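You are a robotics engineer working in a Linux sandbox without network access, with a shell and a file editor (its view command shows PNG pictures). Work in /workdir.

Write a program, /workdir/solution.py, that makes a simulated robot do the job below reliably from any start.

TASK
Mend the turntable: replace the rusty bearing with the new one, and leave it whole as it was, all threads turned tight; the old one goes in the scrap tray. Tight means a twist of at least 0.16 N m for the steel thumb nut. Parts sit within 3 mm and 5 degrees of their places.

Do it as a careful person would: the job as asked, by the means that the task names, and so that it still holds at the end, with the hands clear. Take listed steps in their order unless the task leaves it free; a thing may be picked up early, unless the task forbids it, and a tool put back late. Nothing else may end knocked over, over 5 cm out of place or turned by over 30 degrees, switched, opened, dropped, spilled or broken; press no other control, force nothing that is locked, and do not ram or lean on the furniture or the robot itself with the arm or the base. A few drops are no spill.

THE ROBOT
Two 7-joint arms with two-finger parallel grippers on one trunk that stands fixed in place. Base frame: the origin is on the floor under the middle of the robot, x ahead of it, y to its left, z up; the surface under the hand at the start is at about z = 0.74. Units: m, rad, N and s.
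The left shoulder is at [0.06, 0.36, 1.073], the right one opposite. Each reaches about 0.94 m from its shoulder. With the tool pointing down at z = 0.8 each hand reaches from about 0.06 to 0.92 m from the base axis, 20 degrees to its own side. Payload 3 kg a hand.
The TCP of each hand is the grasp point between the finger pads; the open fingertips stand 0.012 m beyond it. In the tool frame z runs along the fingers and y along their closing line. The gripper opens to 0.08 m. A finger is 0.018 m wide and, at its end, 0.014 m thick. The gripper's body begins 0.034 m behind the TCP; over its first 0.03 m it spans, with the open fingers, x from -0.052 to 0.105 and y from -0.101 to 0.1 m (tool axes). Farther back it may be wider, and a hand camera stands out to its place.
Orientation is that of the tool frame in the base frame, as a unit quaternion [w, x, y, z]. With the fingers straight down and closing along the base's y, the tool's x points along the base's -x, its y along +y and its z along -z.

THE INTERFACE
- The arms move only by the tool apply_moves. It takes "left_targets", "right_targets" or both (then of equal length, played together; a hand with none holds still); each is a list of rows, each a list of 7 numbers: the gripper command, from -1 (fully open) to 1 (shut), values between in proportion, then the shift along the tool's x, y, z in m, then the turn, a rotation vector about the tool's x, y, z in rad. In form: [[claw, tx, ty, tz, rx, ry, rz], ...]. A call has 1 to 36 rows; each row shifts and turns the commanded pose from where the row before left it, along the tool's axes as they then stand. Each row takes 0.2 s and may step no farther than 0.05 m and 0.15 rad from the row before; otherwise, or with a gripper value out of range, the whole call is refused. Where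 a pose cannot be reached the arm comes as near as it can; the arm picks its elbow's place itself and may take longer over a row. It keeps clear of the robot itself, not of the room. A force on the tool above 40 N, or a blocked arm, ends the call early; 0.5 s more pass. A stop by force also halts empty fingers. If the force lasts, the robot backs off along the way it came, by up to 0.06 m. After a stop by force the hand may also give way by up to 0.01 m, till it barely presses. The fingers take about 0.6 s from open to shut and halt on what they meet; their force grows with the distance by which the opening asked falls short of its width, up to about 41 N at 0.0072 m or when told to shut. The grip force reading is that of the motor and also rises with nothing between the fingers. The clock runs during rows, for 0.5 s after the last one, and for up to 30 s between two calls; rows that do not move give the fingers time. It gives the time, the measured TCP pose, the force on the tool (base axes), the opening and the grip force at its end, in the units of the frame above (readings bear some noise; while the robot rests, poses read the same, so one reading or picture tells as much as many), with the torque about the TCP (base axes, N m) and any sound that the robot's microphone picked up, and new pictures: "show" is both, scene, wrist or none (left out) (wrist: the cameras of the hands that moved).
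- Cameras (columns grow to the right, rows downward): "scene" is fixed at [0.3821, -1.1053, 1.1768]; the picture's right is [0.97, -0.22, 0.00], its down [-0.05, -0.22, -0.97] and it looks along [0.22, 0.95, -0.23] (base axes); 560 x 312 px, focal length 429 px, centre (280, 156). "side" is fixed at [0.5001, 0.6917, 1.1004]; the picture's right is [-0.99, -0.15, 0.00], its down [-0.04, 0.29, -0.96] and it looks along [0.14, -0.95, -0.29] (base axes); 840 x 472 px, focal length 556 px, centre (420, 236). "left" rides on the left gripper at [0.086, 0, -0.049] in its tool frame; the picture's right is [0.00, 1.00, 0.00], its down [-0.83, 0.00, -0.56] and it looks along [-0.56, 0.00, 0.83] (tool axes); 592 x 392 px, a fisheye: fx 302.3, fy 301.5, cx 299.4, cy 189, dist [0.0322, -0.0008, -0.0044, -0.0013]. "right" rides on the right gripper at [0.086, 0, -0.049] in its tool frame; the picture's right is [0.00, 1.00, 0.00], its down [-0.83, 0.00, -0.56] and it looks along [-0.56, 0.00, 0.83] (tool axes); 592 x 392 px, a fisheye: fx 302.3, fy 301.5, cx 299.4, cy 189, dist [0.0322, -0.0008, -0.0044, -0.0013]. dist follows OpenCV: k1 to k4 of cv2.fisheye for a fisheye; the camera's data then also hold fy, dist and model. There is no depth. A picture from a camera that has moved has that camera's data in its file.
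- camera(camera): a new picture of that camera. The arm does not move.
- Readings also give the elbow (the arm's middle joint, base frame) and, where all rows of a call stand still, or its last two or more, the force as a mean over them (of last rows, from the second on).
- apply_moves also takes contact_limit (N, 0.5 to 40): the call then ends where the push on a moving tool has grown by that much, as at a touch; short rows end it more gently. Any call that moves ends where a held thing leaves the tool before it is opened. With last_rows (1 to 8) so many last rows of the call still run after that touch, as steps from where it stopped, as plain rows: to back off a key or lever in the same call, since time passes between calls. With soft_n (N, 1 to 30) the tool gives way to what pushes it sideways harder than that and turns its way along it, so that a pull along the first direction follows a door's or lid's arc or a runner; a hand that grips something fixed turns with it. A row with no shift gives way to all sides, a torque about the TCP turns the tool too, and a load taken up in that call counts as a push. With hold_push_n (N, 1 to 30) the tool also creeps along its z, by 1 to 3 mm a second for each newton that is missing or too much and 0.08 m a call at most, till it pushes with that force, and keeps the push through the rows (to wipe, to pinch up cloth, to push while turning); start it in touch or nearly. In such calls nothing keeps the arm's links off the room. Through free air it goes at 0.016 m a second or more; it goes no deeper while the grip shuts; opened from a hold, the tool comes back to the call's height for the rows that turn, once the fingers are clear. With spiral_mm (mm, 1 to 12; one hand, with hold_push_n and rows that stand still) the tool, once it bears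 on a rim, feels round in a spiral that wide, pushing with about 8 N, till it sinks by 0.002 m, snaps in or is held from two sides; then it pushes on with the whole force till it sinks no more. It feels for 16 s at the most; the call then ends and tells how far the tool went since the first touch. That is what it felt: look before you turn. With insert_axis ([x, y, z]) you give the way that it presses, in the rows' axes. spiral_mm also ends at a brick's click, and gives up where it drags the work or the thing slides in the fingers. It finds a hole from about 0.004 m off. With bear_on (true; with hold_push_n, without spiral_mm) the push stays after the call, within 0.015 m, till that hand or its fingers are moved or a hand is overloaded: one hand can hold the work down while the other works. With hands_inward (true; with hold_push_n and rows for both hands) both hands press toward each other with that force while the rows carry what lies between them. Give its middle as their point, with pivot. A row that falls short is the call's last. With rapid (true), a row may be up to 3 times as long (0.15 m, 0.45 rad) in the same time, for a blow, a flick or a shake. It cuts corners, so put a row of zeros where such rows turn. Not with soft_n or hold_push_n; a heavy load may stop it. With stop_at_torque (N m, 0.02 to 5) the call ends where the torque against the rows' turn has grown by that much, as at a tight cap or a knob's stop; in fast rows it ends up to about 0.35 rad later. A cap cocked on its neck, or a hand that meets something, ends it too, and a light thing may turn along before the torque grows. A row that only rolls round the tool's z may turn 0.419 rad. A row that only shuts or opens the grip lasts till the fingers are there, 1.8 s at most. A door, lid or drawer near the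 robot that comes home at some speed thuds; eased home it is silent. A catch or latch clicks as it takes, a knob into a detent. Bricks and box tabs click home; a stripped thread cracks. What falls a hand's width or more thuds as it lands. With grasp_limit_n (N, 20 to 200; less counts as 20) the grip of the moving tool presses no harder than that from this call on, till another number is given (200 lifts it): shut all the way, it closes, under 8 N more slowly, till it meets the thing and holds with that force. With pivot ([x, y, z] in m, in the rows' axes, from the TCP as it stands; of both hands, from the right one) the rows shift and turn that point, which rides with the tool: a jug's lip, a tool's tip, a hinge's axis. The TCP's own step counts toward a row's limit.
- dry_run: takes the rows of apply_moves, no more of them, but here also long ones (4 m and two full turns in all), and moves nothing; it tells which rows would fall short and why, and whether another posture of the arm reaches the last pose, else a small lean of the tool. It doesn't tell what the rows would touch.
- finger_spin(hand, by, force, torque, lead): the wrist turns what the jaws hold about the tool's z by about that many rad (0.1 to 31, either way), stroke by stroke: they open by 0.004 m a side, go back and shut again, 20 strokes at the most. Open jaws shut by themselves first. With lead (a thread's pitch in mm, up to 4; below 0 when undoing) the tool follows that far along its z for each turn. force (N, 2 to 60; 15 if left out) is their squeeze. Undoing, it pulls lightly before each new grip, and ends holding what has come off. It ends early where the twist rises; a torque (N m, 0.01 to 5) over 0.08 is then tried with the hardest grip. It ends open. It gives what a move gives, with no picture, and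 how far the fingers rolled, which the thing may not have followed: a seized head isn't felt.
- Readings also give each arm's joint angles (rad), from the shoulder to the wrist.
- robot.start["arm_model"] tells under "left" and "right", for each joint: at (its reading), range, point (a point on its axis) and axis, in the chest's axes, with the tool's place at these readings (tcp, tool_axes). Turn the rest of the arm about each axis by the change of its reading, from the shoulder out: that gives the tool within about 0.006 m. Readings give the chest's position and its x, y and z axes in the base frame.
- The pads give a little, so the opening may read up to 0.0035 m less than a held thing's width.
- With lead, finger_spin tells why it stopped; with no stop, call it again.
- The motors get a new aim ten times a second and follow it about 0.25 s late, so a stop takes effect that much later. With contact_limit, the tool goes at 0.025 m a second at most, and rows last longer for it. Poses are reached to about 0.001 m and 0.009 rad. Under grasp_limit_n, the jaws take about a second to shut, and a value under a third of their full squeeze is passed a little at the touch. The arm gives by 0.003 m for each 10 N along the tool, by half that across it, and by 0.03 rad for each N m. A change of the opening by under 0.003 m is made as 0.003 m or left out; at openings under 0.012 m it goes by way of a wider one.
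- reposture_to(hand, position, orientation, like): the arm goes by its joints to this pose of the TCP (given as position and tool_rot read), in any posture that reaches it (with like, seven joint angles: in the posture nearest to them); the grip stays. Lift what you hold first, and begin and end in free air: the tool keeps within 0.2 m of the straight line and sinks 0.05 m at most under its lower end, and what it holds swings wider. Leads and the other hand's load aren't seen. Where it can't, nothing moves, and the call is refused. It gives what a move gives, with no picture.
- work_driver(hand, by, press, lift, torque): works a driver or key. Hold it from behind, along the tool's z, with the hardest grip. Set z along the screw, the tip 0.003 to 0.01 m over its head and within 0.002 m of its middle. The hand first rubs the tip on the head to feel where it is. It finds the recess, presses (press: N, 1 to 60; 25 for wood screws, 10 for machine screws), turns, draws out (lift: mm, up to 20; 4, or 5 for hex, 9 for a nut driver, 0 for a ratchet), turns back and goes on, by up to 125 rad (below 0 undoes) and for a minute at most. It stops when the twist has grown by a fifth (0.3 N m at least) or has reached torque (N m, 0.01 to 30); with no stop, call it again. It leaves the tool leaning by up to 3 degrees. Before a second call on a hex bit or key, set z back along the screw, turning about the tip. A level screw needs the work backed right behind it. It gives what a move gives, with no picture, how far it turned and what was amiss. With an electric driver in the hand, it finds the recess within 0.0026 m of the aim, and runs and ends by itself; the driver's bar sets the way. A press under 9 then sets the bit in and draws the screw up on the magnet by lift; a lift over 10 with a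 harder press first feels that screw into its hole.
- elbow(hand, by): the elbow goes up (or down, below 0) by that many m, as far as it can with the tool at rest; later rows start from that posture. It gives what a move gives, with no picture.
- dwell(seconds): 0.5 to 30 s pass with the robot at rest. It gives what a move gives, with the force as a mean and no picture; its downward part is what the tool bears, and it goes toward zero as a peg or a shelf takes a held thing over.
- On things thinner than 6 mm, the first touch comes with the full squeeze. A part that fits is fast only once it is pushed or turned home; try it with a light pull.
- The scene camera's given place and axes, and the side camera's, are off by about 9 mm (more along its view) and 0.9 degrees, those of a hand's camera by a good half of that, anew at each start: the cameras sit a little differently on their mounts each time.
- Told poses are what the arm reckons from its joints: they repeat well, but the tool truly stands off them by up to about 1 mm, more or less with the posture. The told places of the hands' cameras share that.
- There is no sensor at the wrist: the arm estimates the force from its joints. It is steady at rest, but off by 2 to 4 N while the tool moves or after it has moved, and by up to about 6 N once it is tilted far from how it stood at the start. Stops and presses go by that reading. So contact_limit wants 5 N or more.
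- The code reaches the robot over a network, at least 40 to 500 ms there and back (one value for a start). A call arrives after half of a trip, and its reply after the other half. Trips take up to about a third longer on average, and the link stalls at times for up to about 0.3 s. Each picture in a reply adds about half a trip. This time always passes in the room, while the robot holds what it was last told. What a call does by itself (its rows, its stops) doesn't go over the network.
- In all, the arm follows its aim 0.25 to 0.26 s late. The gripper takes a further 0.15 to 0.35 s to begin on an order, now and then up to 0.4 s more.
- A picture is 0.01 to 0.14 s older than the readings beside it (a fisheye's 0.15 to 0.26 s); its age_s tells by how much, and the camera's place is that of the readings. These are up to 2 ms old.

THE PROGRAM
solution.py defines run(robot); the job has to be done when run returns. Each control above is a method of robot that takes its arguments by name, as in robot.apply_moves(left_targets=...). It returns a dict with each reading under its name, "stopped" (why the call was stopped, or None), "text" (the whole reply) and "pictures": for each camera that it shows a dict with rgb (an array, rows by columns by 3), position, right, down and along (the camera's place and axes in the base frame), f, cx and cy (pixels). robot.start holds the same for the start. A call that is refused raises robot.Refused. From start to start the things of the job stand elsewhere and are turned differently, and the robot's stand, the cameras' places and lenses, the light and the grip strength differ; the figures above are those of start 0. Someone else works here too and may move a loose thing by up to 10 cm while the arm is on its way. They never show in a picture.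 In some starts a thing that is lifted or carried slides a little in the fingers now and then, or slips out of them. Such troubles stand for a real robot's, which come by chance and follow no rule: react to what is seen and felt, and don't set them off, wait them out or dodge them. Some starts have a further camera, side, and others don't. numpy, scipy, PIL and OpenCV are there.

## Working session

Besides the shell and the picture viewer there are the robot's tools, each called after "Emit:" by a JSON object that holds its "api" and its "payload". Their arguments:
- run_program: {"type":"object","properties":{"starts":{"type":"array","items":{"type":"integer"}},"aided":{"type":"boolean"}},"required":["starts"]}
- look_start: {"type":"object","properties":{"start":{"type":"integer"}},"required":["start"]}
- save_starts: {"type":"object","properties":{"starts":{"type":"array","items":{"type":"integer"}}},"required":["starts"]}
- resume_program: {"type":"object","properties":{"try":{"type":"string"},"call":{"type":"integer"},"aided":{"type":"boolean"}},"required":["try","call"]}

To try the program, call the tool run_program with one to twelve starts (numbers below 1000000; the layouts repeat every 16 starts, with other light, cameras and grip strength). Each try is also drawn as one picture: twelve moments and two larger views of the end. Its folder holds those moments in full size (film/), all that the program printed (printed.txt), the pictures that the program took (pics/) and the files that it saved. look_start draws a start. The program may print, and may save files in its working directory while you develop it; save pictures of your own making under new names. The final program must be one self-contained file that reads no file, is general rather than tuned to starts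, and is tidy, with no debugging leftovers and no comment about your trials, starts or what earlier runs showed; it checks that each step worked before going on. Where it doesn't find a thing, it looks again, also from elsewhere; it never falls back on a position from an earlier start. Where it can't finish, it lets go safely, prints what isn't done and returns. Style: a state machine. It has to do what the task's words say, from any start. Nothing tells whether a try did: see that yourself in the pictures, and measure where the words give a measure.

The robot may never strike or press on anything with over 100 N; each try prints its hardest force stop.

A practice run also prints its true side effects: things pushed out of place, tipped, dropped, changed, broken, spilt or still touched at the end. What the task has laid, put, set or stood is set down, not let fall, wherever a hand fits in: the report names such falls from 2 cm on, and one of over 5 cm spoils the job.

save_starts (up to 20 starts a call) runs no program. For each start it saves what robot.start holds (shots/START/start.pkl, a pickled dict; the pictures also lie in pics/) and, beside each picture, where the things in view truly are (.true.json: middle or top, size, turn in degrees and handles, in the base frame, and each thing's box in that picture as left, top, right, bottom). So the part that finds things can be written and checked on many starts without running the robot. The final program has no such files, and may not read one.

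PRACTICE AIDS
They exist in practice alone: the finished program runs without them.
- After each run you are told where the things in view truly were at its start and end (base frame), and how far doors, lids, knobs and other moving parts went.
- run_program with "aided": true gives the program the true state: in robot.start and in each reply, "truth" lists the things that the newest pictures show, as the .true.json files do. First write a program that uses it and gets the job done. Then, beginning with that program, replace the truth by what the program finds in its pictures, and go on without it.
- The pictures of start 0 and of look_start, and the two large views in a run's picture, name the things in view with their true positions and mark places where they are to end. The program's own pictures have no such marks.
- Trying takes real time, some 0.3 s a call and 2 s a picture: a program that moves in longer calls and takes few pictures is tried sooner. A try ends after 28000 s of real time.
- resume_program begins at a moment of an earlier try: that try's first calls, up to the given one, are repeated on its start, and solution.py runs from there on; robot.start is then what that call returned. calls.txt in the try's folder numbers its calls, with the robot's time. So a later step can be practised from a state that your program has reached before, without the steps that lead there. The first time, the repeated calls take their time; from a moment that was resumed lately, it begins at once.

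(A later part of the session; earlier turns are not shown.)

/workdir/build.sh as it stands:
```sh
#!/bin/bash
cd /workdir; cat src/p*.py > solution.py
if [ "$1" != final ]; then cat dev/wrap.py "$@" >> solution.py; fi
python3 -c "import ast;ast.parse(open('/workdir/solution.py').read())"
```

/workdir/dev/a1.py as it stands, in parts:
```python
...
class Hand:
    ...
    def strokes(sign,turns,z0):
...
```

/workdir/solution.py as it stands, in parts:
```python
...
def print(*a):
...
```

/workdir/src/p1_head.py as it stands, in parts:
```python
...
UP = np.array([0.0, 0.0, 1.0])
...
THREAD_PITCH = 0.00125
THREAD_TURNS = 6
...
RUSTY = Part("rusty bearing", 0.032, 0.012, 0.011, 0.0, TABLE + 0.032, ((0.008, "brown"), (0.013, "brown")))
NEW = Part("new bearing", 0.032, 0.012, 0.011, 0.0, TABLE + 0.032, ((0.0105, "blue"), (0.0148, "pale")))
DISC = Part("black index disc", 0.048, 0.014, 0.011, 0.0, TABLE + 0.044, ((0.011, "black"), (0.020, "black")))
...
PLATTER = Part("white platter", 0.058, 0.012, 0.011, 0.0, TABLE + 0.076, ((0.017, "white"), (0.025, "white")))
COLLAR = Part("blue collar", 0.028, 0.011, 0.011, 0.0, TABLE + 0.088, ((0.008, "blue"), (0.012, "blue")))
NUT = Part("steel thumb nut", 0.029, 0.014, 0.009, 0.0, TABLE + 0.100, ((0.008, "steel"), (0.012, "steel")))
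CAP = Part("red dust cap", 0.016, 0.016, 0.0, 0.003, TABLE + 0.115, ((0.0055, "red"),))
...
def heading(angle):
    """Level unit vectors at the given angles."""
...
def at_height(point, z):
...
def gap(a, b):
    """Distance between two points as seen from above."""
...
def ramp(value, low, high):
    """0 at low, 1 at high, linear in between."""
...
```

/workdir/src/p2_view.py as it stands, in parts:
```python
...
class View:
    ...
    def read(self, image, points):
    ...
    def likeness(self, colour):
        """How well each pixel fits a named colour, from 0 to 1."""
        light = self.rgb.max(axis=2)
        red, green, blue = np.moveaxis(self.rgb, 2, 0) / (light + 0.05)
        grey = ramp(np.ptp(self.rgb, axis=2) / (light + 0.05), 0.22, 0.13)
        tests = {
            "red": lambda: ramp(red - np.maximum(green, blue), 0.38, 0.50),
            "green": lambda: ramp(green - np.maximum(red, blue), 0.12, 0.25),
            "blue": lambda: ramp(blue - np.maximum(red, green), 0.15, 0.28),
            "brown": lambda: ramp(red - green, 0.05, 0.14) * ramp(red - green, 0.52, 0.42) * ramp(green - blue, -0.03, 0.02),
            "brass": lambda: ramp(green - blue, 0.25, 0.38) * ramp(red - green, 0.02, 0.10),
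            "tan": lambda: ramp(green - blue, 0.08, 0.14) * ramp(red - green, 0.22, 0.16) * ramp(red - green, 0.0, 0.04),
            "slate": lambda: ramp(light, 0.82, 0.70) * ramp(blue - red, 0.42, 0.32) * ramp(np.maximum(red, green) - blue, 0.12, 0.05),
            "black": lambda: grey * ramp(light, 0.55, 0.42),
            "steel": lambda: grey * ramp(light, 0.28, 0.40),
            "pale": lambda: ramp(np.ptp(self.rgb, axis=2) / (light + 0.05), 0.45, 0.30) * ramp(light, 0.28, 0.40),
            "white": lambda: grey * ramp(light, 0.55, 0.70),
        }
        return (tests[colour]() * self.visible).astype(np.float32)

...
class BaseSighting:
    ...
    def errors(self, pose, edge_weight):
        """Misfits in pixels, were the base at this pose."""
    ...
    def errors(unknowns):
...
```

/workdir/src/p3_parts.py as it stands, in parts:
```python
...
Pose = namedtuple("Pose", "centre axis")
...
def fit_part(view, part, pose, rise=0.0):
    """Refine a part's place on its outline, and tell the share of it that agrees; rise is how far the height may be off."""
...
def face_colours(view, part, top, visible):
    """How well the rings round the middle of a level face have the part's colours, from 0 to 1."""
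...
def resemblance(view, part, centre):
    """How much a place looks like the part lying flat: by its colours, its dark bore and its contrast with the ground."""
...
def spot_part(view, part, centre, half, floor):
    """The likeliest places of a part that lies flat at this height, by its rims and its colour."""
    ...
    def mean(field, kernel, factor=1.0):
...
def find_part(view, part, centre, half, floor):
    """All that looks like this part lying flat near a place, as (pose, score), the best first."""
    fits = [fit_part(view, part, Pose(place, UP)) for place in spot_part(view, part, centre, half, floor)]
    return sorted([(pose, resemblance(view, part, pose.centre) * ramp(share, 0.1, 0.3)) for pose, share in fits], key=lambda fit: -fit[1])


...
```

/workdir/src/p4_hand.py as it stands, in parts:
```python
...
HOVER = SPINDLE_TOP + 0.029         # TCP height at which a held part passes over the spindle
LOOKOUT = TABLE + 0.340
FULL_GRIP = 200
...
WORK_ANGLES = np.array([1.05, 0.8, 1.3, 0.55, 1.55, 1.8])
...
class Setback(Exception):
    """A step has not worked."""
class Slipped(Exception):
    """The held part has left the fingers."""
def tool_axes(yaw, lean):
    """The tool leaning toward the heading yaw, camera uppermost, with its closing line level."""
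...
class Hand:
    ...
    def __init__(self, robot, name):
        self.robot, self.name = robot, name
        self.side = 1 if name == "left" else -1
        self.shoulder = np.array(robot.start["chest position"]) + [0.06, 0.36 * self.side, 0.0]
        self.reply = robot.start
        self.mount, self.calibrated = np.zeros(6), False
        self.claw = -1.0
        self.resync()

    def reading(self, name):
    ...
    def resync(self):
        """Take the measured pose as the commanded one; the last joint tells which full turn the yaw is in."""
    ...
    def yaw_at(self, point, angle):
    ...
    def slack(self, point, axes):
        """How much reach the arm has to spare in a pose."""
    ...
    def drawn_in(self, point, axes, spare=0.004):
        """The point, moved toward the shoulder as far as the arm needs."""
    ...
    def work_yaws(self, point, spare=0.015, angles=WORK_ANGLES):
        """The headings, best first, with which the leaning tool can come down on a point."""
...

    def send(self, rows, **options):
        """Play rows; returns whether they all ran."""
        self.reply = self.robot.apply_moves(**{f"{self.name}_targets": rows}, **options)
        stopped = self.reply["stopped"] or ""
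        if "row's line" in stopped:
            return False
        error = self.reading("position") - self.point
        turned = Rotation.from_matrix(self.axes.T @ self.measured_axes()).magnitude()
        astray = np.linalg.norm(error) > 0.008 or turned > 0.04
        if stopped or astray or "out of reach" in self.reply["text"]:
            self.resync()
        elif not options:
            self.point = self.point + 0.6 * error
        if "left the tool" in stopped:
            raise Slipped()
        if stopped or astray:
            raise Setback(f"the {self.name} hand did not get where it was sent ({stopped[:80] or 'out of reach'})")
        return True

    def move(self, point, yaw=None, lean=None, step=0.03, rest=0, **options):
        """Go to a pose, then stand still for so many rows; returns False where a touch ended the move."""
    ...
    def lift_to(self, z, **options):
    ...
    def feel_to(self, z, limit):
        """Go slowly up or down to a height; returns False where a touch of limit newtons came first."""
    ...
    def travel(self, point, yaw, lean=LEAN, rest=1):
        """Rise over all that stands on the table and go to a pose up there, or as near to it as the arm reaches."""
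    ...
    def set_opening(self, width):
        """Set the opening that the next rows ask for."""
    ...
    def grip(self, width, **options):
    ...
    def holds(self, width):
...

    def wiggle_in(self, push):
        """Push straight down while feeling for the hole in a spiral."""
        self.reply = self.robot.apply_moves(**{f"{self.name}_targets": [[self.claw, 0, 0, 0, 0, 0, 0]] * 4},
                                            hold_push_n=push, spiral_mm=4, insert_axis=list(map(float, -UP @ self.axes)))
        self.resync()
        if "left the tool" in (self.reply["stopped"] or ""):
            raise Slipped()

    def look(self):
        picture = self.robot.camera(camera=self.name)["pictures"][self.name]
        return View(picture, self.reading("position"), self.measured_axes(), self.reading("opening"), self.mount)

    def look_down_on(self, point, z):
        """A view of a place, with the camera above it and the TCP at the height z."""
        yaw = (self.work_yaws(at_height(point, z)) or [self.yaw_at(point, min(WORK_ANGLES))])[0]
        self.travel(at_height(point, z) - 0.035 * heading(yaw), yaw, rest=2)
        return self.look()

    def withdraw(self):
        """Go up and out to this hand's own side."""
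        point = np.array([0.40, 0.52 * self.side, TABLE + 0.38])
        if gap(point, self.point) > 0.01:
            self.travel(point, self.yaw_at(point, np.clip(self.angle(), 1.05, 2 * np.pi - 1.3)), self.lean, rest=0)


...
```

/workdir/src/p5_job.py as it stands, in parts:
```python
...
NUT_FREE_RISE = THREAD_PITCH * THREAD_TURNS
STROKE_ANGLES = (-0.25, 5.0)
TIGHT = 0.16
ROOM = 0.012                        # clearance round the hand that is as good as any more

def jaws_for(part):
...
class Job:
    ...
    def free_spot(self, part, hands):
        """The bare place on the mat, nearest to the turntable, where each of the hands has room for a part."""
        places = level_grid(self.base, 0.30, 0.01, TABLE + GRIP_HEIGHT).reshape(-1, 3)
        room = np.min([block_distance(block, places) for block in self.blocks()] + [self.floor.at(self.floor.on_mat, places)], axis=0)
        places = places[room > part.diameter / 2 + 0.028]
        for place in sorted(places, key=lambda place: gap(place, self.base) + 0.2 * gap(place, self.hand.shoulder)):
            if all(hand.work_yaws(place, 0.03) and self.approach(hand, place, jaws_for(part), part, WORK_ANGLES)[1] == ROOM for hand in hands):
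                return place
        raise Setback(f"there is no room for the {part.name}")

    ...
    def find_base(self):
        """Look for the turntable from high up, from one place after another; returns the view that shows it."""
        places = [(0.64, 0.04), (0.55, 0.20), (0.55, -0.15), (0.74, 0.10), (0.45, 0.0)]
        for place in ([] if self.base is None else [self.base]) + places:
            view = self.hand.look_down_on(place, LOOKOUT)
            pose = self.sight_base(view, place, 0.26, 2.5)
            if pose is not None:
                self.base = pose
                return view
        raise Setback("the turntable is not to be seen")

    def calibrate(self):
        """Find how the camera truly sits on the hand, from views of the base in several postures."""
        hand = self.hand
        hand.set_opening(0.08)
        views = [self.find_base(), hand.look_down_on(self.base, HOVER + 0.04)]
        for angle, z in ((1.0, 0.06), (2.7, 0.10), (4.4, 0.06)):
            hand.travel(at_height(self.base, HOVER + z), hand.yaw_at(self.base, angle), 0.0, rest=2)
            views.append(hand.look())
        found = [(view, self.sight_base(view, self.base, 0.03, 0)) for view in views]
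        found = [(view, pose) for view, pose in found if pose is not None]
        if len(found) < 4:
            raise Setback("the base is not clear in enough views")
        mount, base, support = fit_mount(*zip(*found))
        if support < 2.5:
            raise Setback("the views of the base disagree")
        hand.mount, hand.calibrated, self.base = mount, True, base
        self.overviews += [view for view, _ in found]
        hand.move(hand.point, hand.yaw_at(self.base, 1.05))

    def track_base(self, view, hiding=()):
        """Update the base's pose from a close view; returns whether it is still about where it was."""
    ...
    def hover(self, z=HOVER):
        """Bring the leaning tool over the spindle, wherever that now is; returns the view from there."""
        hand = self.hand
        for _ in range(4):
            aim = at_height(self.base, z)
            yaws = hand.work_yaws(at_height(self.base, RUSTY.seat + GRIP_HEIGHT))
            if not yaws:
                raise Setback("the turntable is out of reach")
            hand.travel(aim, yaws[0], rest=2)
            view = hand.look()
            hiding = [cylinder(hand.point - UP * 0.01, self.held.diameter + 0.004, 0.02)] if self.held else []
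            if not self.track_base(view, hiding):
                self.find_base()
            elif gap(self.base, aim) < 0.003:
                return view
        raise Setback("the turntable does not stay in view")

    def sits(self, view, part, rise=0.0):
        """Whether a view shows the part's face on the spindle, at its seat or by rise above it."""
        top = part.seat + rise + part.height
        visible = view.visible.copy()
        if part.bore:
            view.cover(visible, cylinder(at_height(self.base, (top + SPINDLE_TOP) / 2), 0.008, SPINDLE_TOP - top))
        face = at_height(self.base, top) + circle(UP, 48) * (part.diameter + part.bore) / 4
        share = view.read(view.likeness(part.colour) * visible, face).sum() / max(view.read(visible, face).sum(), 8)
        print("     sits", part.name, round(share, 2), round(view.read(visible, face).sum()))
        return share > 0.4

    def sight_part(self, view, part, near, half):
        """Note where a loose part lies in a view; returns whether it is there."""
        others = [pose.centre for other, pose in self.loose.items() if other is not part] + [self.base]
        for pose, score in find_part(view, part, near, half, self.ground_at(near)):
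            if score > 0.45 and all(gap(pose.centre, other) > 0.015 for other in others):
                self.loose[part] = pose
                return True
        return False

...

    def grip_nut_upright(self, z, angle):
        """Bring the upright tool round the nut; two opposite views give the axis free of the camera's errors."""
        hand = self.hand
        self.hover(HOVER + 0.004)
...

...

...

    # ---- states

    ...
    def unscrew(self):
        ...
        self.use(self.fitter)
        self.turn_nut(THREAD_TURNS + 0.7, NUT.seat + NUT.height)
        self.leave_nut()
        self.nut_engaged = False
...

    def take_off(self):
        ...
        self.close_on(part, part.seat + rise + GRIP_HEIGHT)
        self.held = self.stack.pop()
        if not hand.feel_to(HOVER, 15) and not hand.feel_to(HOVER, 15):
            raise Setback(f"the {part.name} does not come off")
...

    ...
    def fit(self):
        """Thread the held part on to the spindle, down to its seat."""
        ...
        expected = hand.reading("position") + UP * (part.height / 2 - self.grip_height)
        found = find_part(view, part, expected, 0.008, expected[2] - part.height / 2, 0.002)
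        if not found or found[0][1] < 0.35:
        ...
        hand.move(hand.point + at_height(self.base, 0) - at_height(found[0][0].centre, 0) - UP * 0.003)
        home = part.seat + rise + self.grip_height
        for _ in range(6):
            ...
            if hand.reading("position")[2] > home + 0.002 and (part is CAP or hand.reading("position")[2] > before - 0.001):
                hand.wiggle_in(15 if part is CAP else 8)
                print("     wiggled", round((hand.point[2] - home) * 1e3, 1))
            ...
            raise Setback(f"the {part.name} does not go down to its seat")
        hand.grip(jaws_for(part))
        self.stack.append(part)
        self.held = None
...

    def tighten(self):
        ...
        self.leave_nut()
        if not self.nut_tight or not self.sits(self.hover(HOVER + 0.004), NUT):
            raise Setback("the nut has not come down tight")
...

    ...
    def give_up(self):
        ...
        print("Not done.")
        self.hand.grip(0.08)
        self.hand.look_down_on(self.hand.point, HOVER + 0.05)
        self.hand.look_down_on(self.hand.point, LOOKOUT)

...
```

```bash
cd /workdir; python3 - <<'E'
s=open('src/p1_head.py').read()
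s=s.replace('((0.0105, "blue"), (0.0148, "pale"))','((0.0105, "blue"), (0.0068, "pale"))').replace('((0.008, "steel"), (0.012, "steel"))','((0.008, "pale"), (0.012, "pale"))')
open('src/p1_head.py','w').write(s)
s=open('src/p2_view.py').read()
s=s.replace('''            "steel": lambda: grey * ramp(light, 0.28, 0.40),\n''','')
open('src/p2_view.py','w').write(s)
s=open('src/p3_parts.py').read()
s=s.replace('''    return sorted([(pose, resemblance(view, part, pose.centre) * ramp(share, 0.1, 0.3)) for pose, share in fits], key=lambda fit: -fit[1])
''','''    enough = (0.1, 0.3) if part.bore else (0.5, 0.75)
    return sorted([(pose, resemblance(view, part, pose.centre) * ramp(share, *enough)) for pose, share in fits], key=lambda fit: -fit[1])
''')
open('src/p3_parts.py','w').write(s)

s=open('src/p4_hand.py').read()
s=s.replace('''        self.claw = -1.0
        self.resync()''','''        self.claw, self.heard = -1.0, ""
        self.resync()''')
a=s.index("    def send(self"); b=s.index("        error = self.reading")
s=s[:a]+'''    def play(self, rows, **options):
        """Play rows, keeping what was heard meanwhile; returns why they were stopped, if they were."""
        self.reply = self.robot.apply_moves(**{f"{self.name}_targets": rows}, **options)
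        self.heard += " ".join(line for line in self.reply["text"].splitlines() if line.startswith("heard"))
        stopped = self.reply["stopped"] or ""
        if "left the tool" in stopped:
            self.resync()
            raise Slipped()
        return stopped

    def send(self, rows, **options):
        """Play rows that end at the commanded pose; returns False where a touch ended them."""
        stopped = self.play(rows, **options)
        if "row's line" in stopped:
            return False
'''+s[b:]
s=s.replace('''        if "left the tool" in stopped:
            raise Slipped()
        if stopped or astray:''','''        if stopped or astray:''')
a=s.index("    def wiggle_in"); b=s.index("    def look(self)")
s=s[:a]+'''    def push_down(self, force, **options):
        """Push straight down for a while."""
        self.play([[self.claw, 0, 0, 0, 0, 0, 0]] * 6, hold_push_n=force, insert_axis=list(map(float, -UP @ self.axes)), **options)
        self.resync()

    def turn_to_stop(self, angle, torque):
        """Turn slowly about the vertical; returns whether the twist grew by that much on the way."""
        count = min(36, int(np.ceil(abs(angle) / 0.06)))
        stopped = self.play([[self.claw, 0, 0, 0, *map(float, UP @ self.axes * angle / count)]] * count, stop_at_torque=torque)
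        self.resync()
        return bool(stopped)

'''+s[b:]
a=s.index("    def look_down_on"); b=s.index("    def withdraw")
s=s[:a]+'''    def look_down_on(self, point, z, back=0.035):
        """A view of a place, with the TCP at the height z and so far short of it."""
        yaw = (self.work_yaws(at_height(point, z)) or [self.yaw_at(point, min(WORK_ANGLES))])[0]
        self.travel(at_height(point, z) - back * heading(yaw), yaw, rest=2)
        return self.look()

'''+s[b:]
open('src/p4_hand.py','w').write(s)

s=open('src/p5_job.py').read()
s=s.replace('''STROKE_ANGLES = (-0.25, 5.0)
''','''# Strokes that turn the nut: the tool's lean, and its first and last heading. Leaning outward gives reach, but shorter strokes.
STROKES = ((0.0, -0.25, 5.0), (-0.2, 1.9, 4.4), (-0.45, 2.2, 4.1))
''')
s=s.replace("view = self.hand.look_down_on(place, LOOKOUT)\n            pose","view = self.hand.look_down_on(place, LOOKOUT, 0.2 if self.held else 0.035)\n            pose")
s=s.replace('''            hand.travel(aim, yaws[0], rest=2)
''','''            hand.travel(aim - heading(yaws[0]) * (0.06 if self.held in (DISC, PLATTER) else 0.0), yaws[0], rest=2)
''')
a=s.index("        face = at_height(self.base, top) + circle"); b=s.index("    def sight_part(self")
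s=s[:a]+'''        share = face_colours(view, part, at_height(self.base, top), visible)
        print("     sits", part.name, round(share, 2))
        return share > 0.4

'''+s[b:]
s=s.replace("if score > 0.45 and all(","print('     seen', part.name, round(score, 2)) if score < 0.7 and half < 0.02 else 0\n            if score > 0.5 and all(")
a=s.index("    def grip_nut_upright"); b=s.index("    # ---- states")
s=s[:a]+'''    def stroke(self):
        """The lean, and the lowest and highest yaw, of the longest stroke that the arm can make round the spindle."""
        hand = self.hand
        for lean, *angles in STROKES:
            yaws = sorted(hand.yaw_at(self.base, angle) for angle in angles)
            if min(hand.slack(at_height(self.base, z), tool_axes(yaw, lean)) for yaw in yaws for z in (NUT.seat, HOVER)) > 0.006:
                return lean, *yaws
        raise Setback("the nut is out of reach")

    def come_round_nut(self, z):
        """Bring the fingers round the nut from above; two opposite views give the axis free of the camera's errors."""
        hand = self.hand
        self.hover(HOVER + 0.004)
        lean, low, high = self.stroke()
        hand.set_opening(NUT_JAWS)
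        over = hand.drawn_in(at_height(self.base, hand.point[2]), tool_axes(0.0, 0.0), 0.008)
        seen = []
        for angle in (1.05, 1.05 + np.pi):
            hand.move(over, hand.yaw_at(self.base, angle), 0.0, rest=2)
            if not self.track_base(hand.look()):
                raise Setback("the base is not where it was")
            seen.append(self.base)
        print("     axis", ((seen[0] - seen[1]) * 1e3).round(1), lean)
        hand.move(over, hand.yaw_at(self.base, np.pi), lean)
        hand.move(at_height(np.mean(seen, axis=0), over[2]))
        if not hand.feel_to(z, 8) and not hand.feel_to(z, 6):
            raise Setback("the fingers met something on the way down to the nut")
        return low, high

    def grip_nut(self, yaw, force):
        """Open, turn back to a yaw and take the nut anew."""
        self.hand.move(self.hand.point, yaw)
        self.hand.grip(0, grasp_limit_n=force)
        if not self.hand.holds(NUT.diameter):
            raise Setback("the fingers did not close on the nut")

    def turn_nut(self, turns, z, start, end):
        """Turn the nut anticlockwise (clockwise below 0) in strokes between two yaws, following its thread from the height z."""
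        hand = self.hand
        count = int(np.ceil(turns * 2 * np.pi / (end - start)))
        for stroke in range(count):
            self.grip_nut(start, FULL_GRIP if stroke == 0 and turns > 0 else 25)
            rise = min(THREAD_PITCH * turns * (stroke + 1) / count, NUT_FREE_RISE)
            hand.move(at_height(hand.point, z + rise), start + 2 * np.pi * turns / count)
            hand.grip(NUT_JAWS)

    def twist_tight(self, start):
        """One slow clockwise stroke with the hardest grip; returns whether the nut has taken the twist that makes it tight."""
        hand = self.hand
        self.grip_nut(start, FULL_GRIP)
        zero, twists = hand.reading("ft_torque")[2], []
        if hand.turn_to_stop(-1.1, 1.5 * TIGHT):
            while len(twists) < 12 and sum(twist > 1.9 * TIGHT for twist in twists[:-2]) < 2:
                hand.move(hand.point, hand.yaw - 0.06, rest=1)
                twists.append(hand.reading("ft_torque")[2] - max(zero, 0.0))
        print("     twist", zero, np.round(twists, 2))
        hand.grip(NUT_JAWS)
        return sum(twist > 1.9 * TIGHT for twist in twists) >= 2

    def leave_nut(self):
        hand = self.hand
        hand.move(hand.point, hand.yaw_at(self.base, np.pi))
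        hand.lift_to(HOVER + 0.004)
        hand.move(hand.drawn_in(hand.point, tool_axes(0.0, 0.0), 0.008), lean=0.0)
        hand.move(hand.point, hand.yaw_at(self.base, 1.05))

'''+s[b:]
s=s.replace("TIGHT = 0.16\n","NUT_JAWS = NUT.diameter + 0.013\nTIGHT = 0.16\n")
s=s.replace("        self.turn_nut(THREAD_TURNS + 0.7, NUT.seat + NUT.height)\n","        z = NUT.seat + NUT.height\n        self.turn_nut(THREAD_TURNS + 0.7, z, *self.come_round_nut(z))\n")
a=s.index('''        hand = self.hand
        self.nut_engaged = True'''); b=s.index("        if not self.nut_tight or not")
s=s[:a]+'''        z = NUT.seat + NUT.height + (0.0 if self.nut_engaged else NUT_FREE_RISE)
        low, high = self.come_round_nut(z)
        if not self.nut_engaged:
            self.nut_engaged = True
            self.turn_nut(0.25 - THREAD_TURNS, z, high, low)
        self.nut_tight = any(self.twist_tight(high) for _ in range(14))
        self.leave_nut()
'''+s[b:]
a=s.index("        found = find_part(view, part, expected"); b=s.index("        home = part.seat")
s=s[:a]+'''        fits = [fit_part(view, part, Pose(place, UP), 0.001) for place in [expected, *spot_part(view, part, expected, 0.008, expected[2] - part.height / 2)]]
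        pose, share = max(fits, key=lambda fit: fit[1])
        print("     held", part.name, ((pose.centre - expected) @ tool_axes(hand.yaw, 0) * 1e3).round(1), round(share, 2))
        if share < 0.3:
            raise Setback(f"the {part.name} is not clear in the fingers")
        hand.move(hand.point + at_height(self.base, 0) - at_height(pose.centre, 0) - UP * 0.003)
        hand.heard = ""
'''+s[b:]
s=s.replace("hand.wiggle_in(15 if part is CAP else 8)","hand.push_down(15 if part is CAP else 8, spiral_mm=4)")
s=s.replace('''        hand.grip(jaws_for(part))
        self.stack.append(part)''','''        for force in (14, 20, 26):
            if part is CAP and "snap" not in hand.heard:
                hand.push_down(force)
                print("     pushed", force, round((hand.point[2] - home) * 1e3, 1))
        hand.grip(jaws_for(part))
        self.stack.append(part)''')
s=s.replace("        self.held = self.stack.pop()\n","        self.held = self.stack.pop()\n")
s=s.replace("+ 0.2 * gap(place, self.hand.shoulder)","+ 0.5 * gap(place, self.hand.shoulder)")
s=s.replace('''        self.hand.grip(0.08)
        self.hand.look_down_on(self.hand.point, HOVER + 0.05)''','''        self.hand.look_down_on(self.hand.point, HOVER + 0.05)''')
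open('src/p5_job.py','w').write(s)
E
./build.sh; python3 -m pyflakes solution.py 2>/dev/null | head; grep -n "colour\b" src/p5_job.py | head
```

```text
184:        seen = {colour: find_tray(view, colour, self.trays.get(colour, self.base), 0.12 if colour in self.trays else 0.34) for colour in ("red", "green")}
185:        self.trays.update({colour: pose for colour, pose in seen.items() if pose is not None})
186:        return [colour for colour, pose in seen.items() if pose is not None]
```

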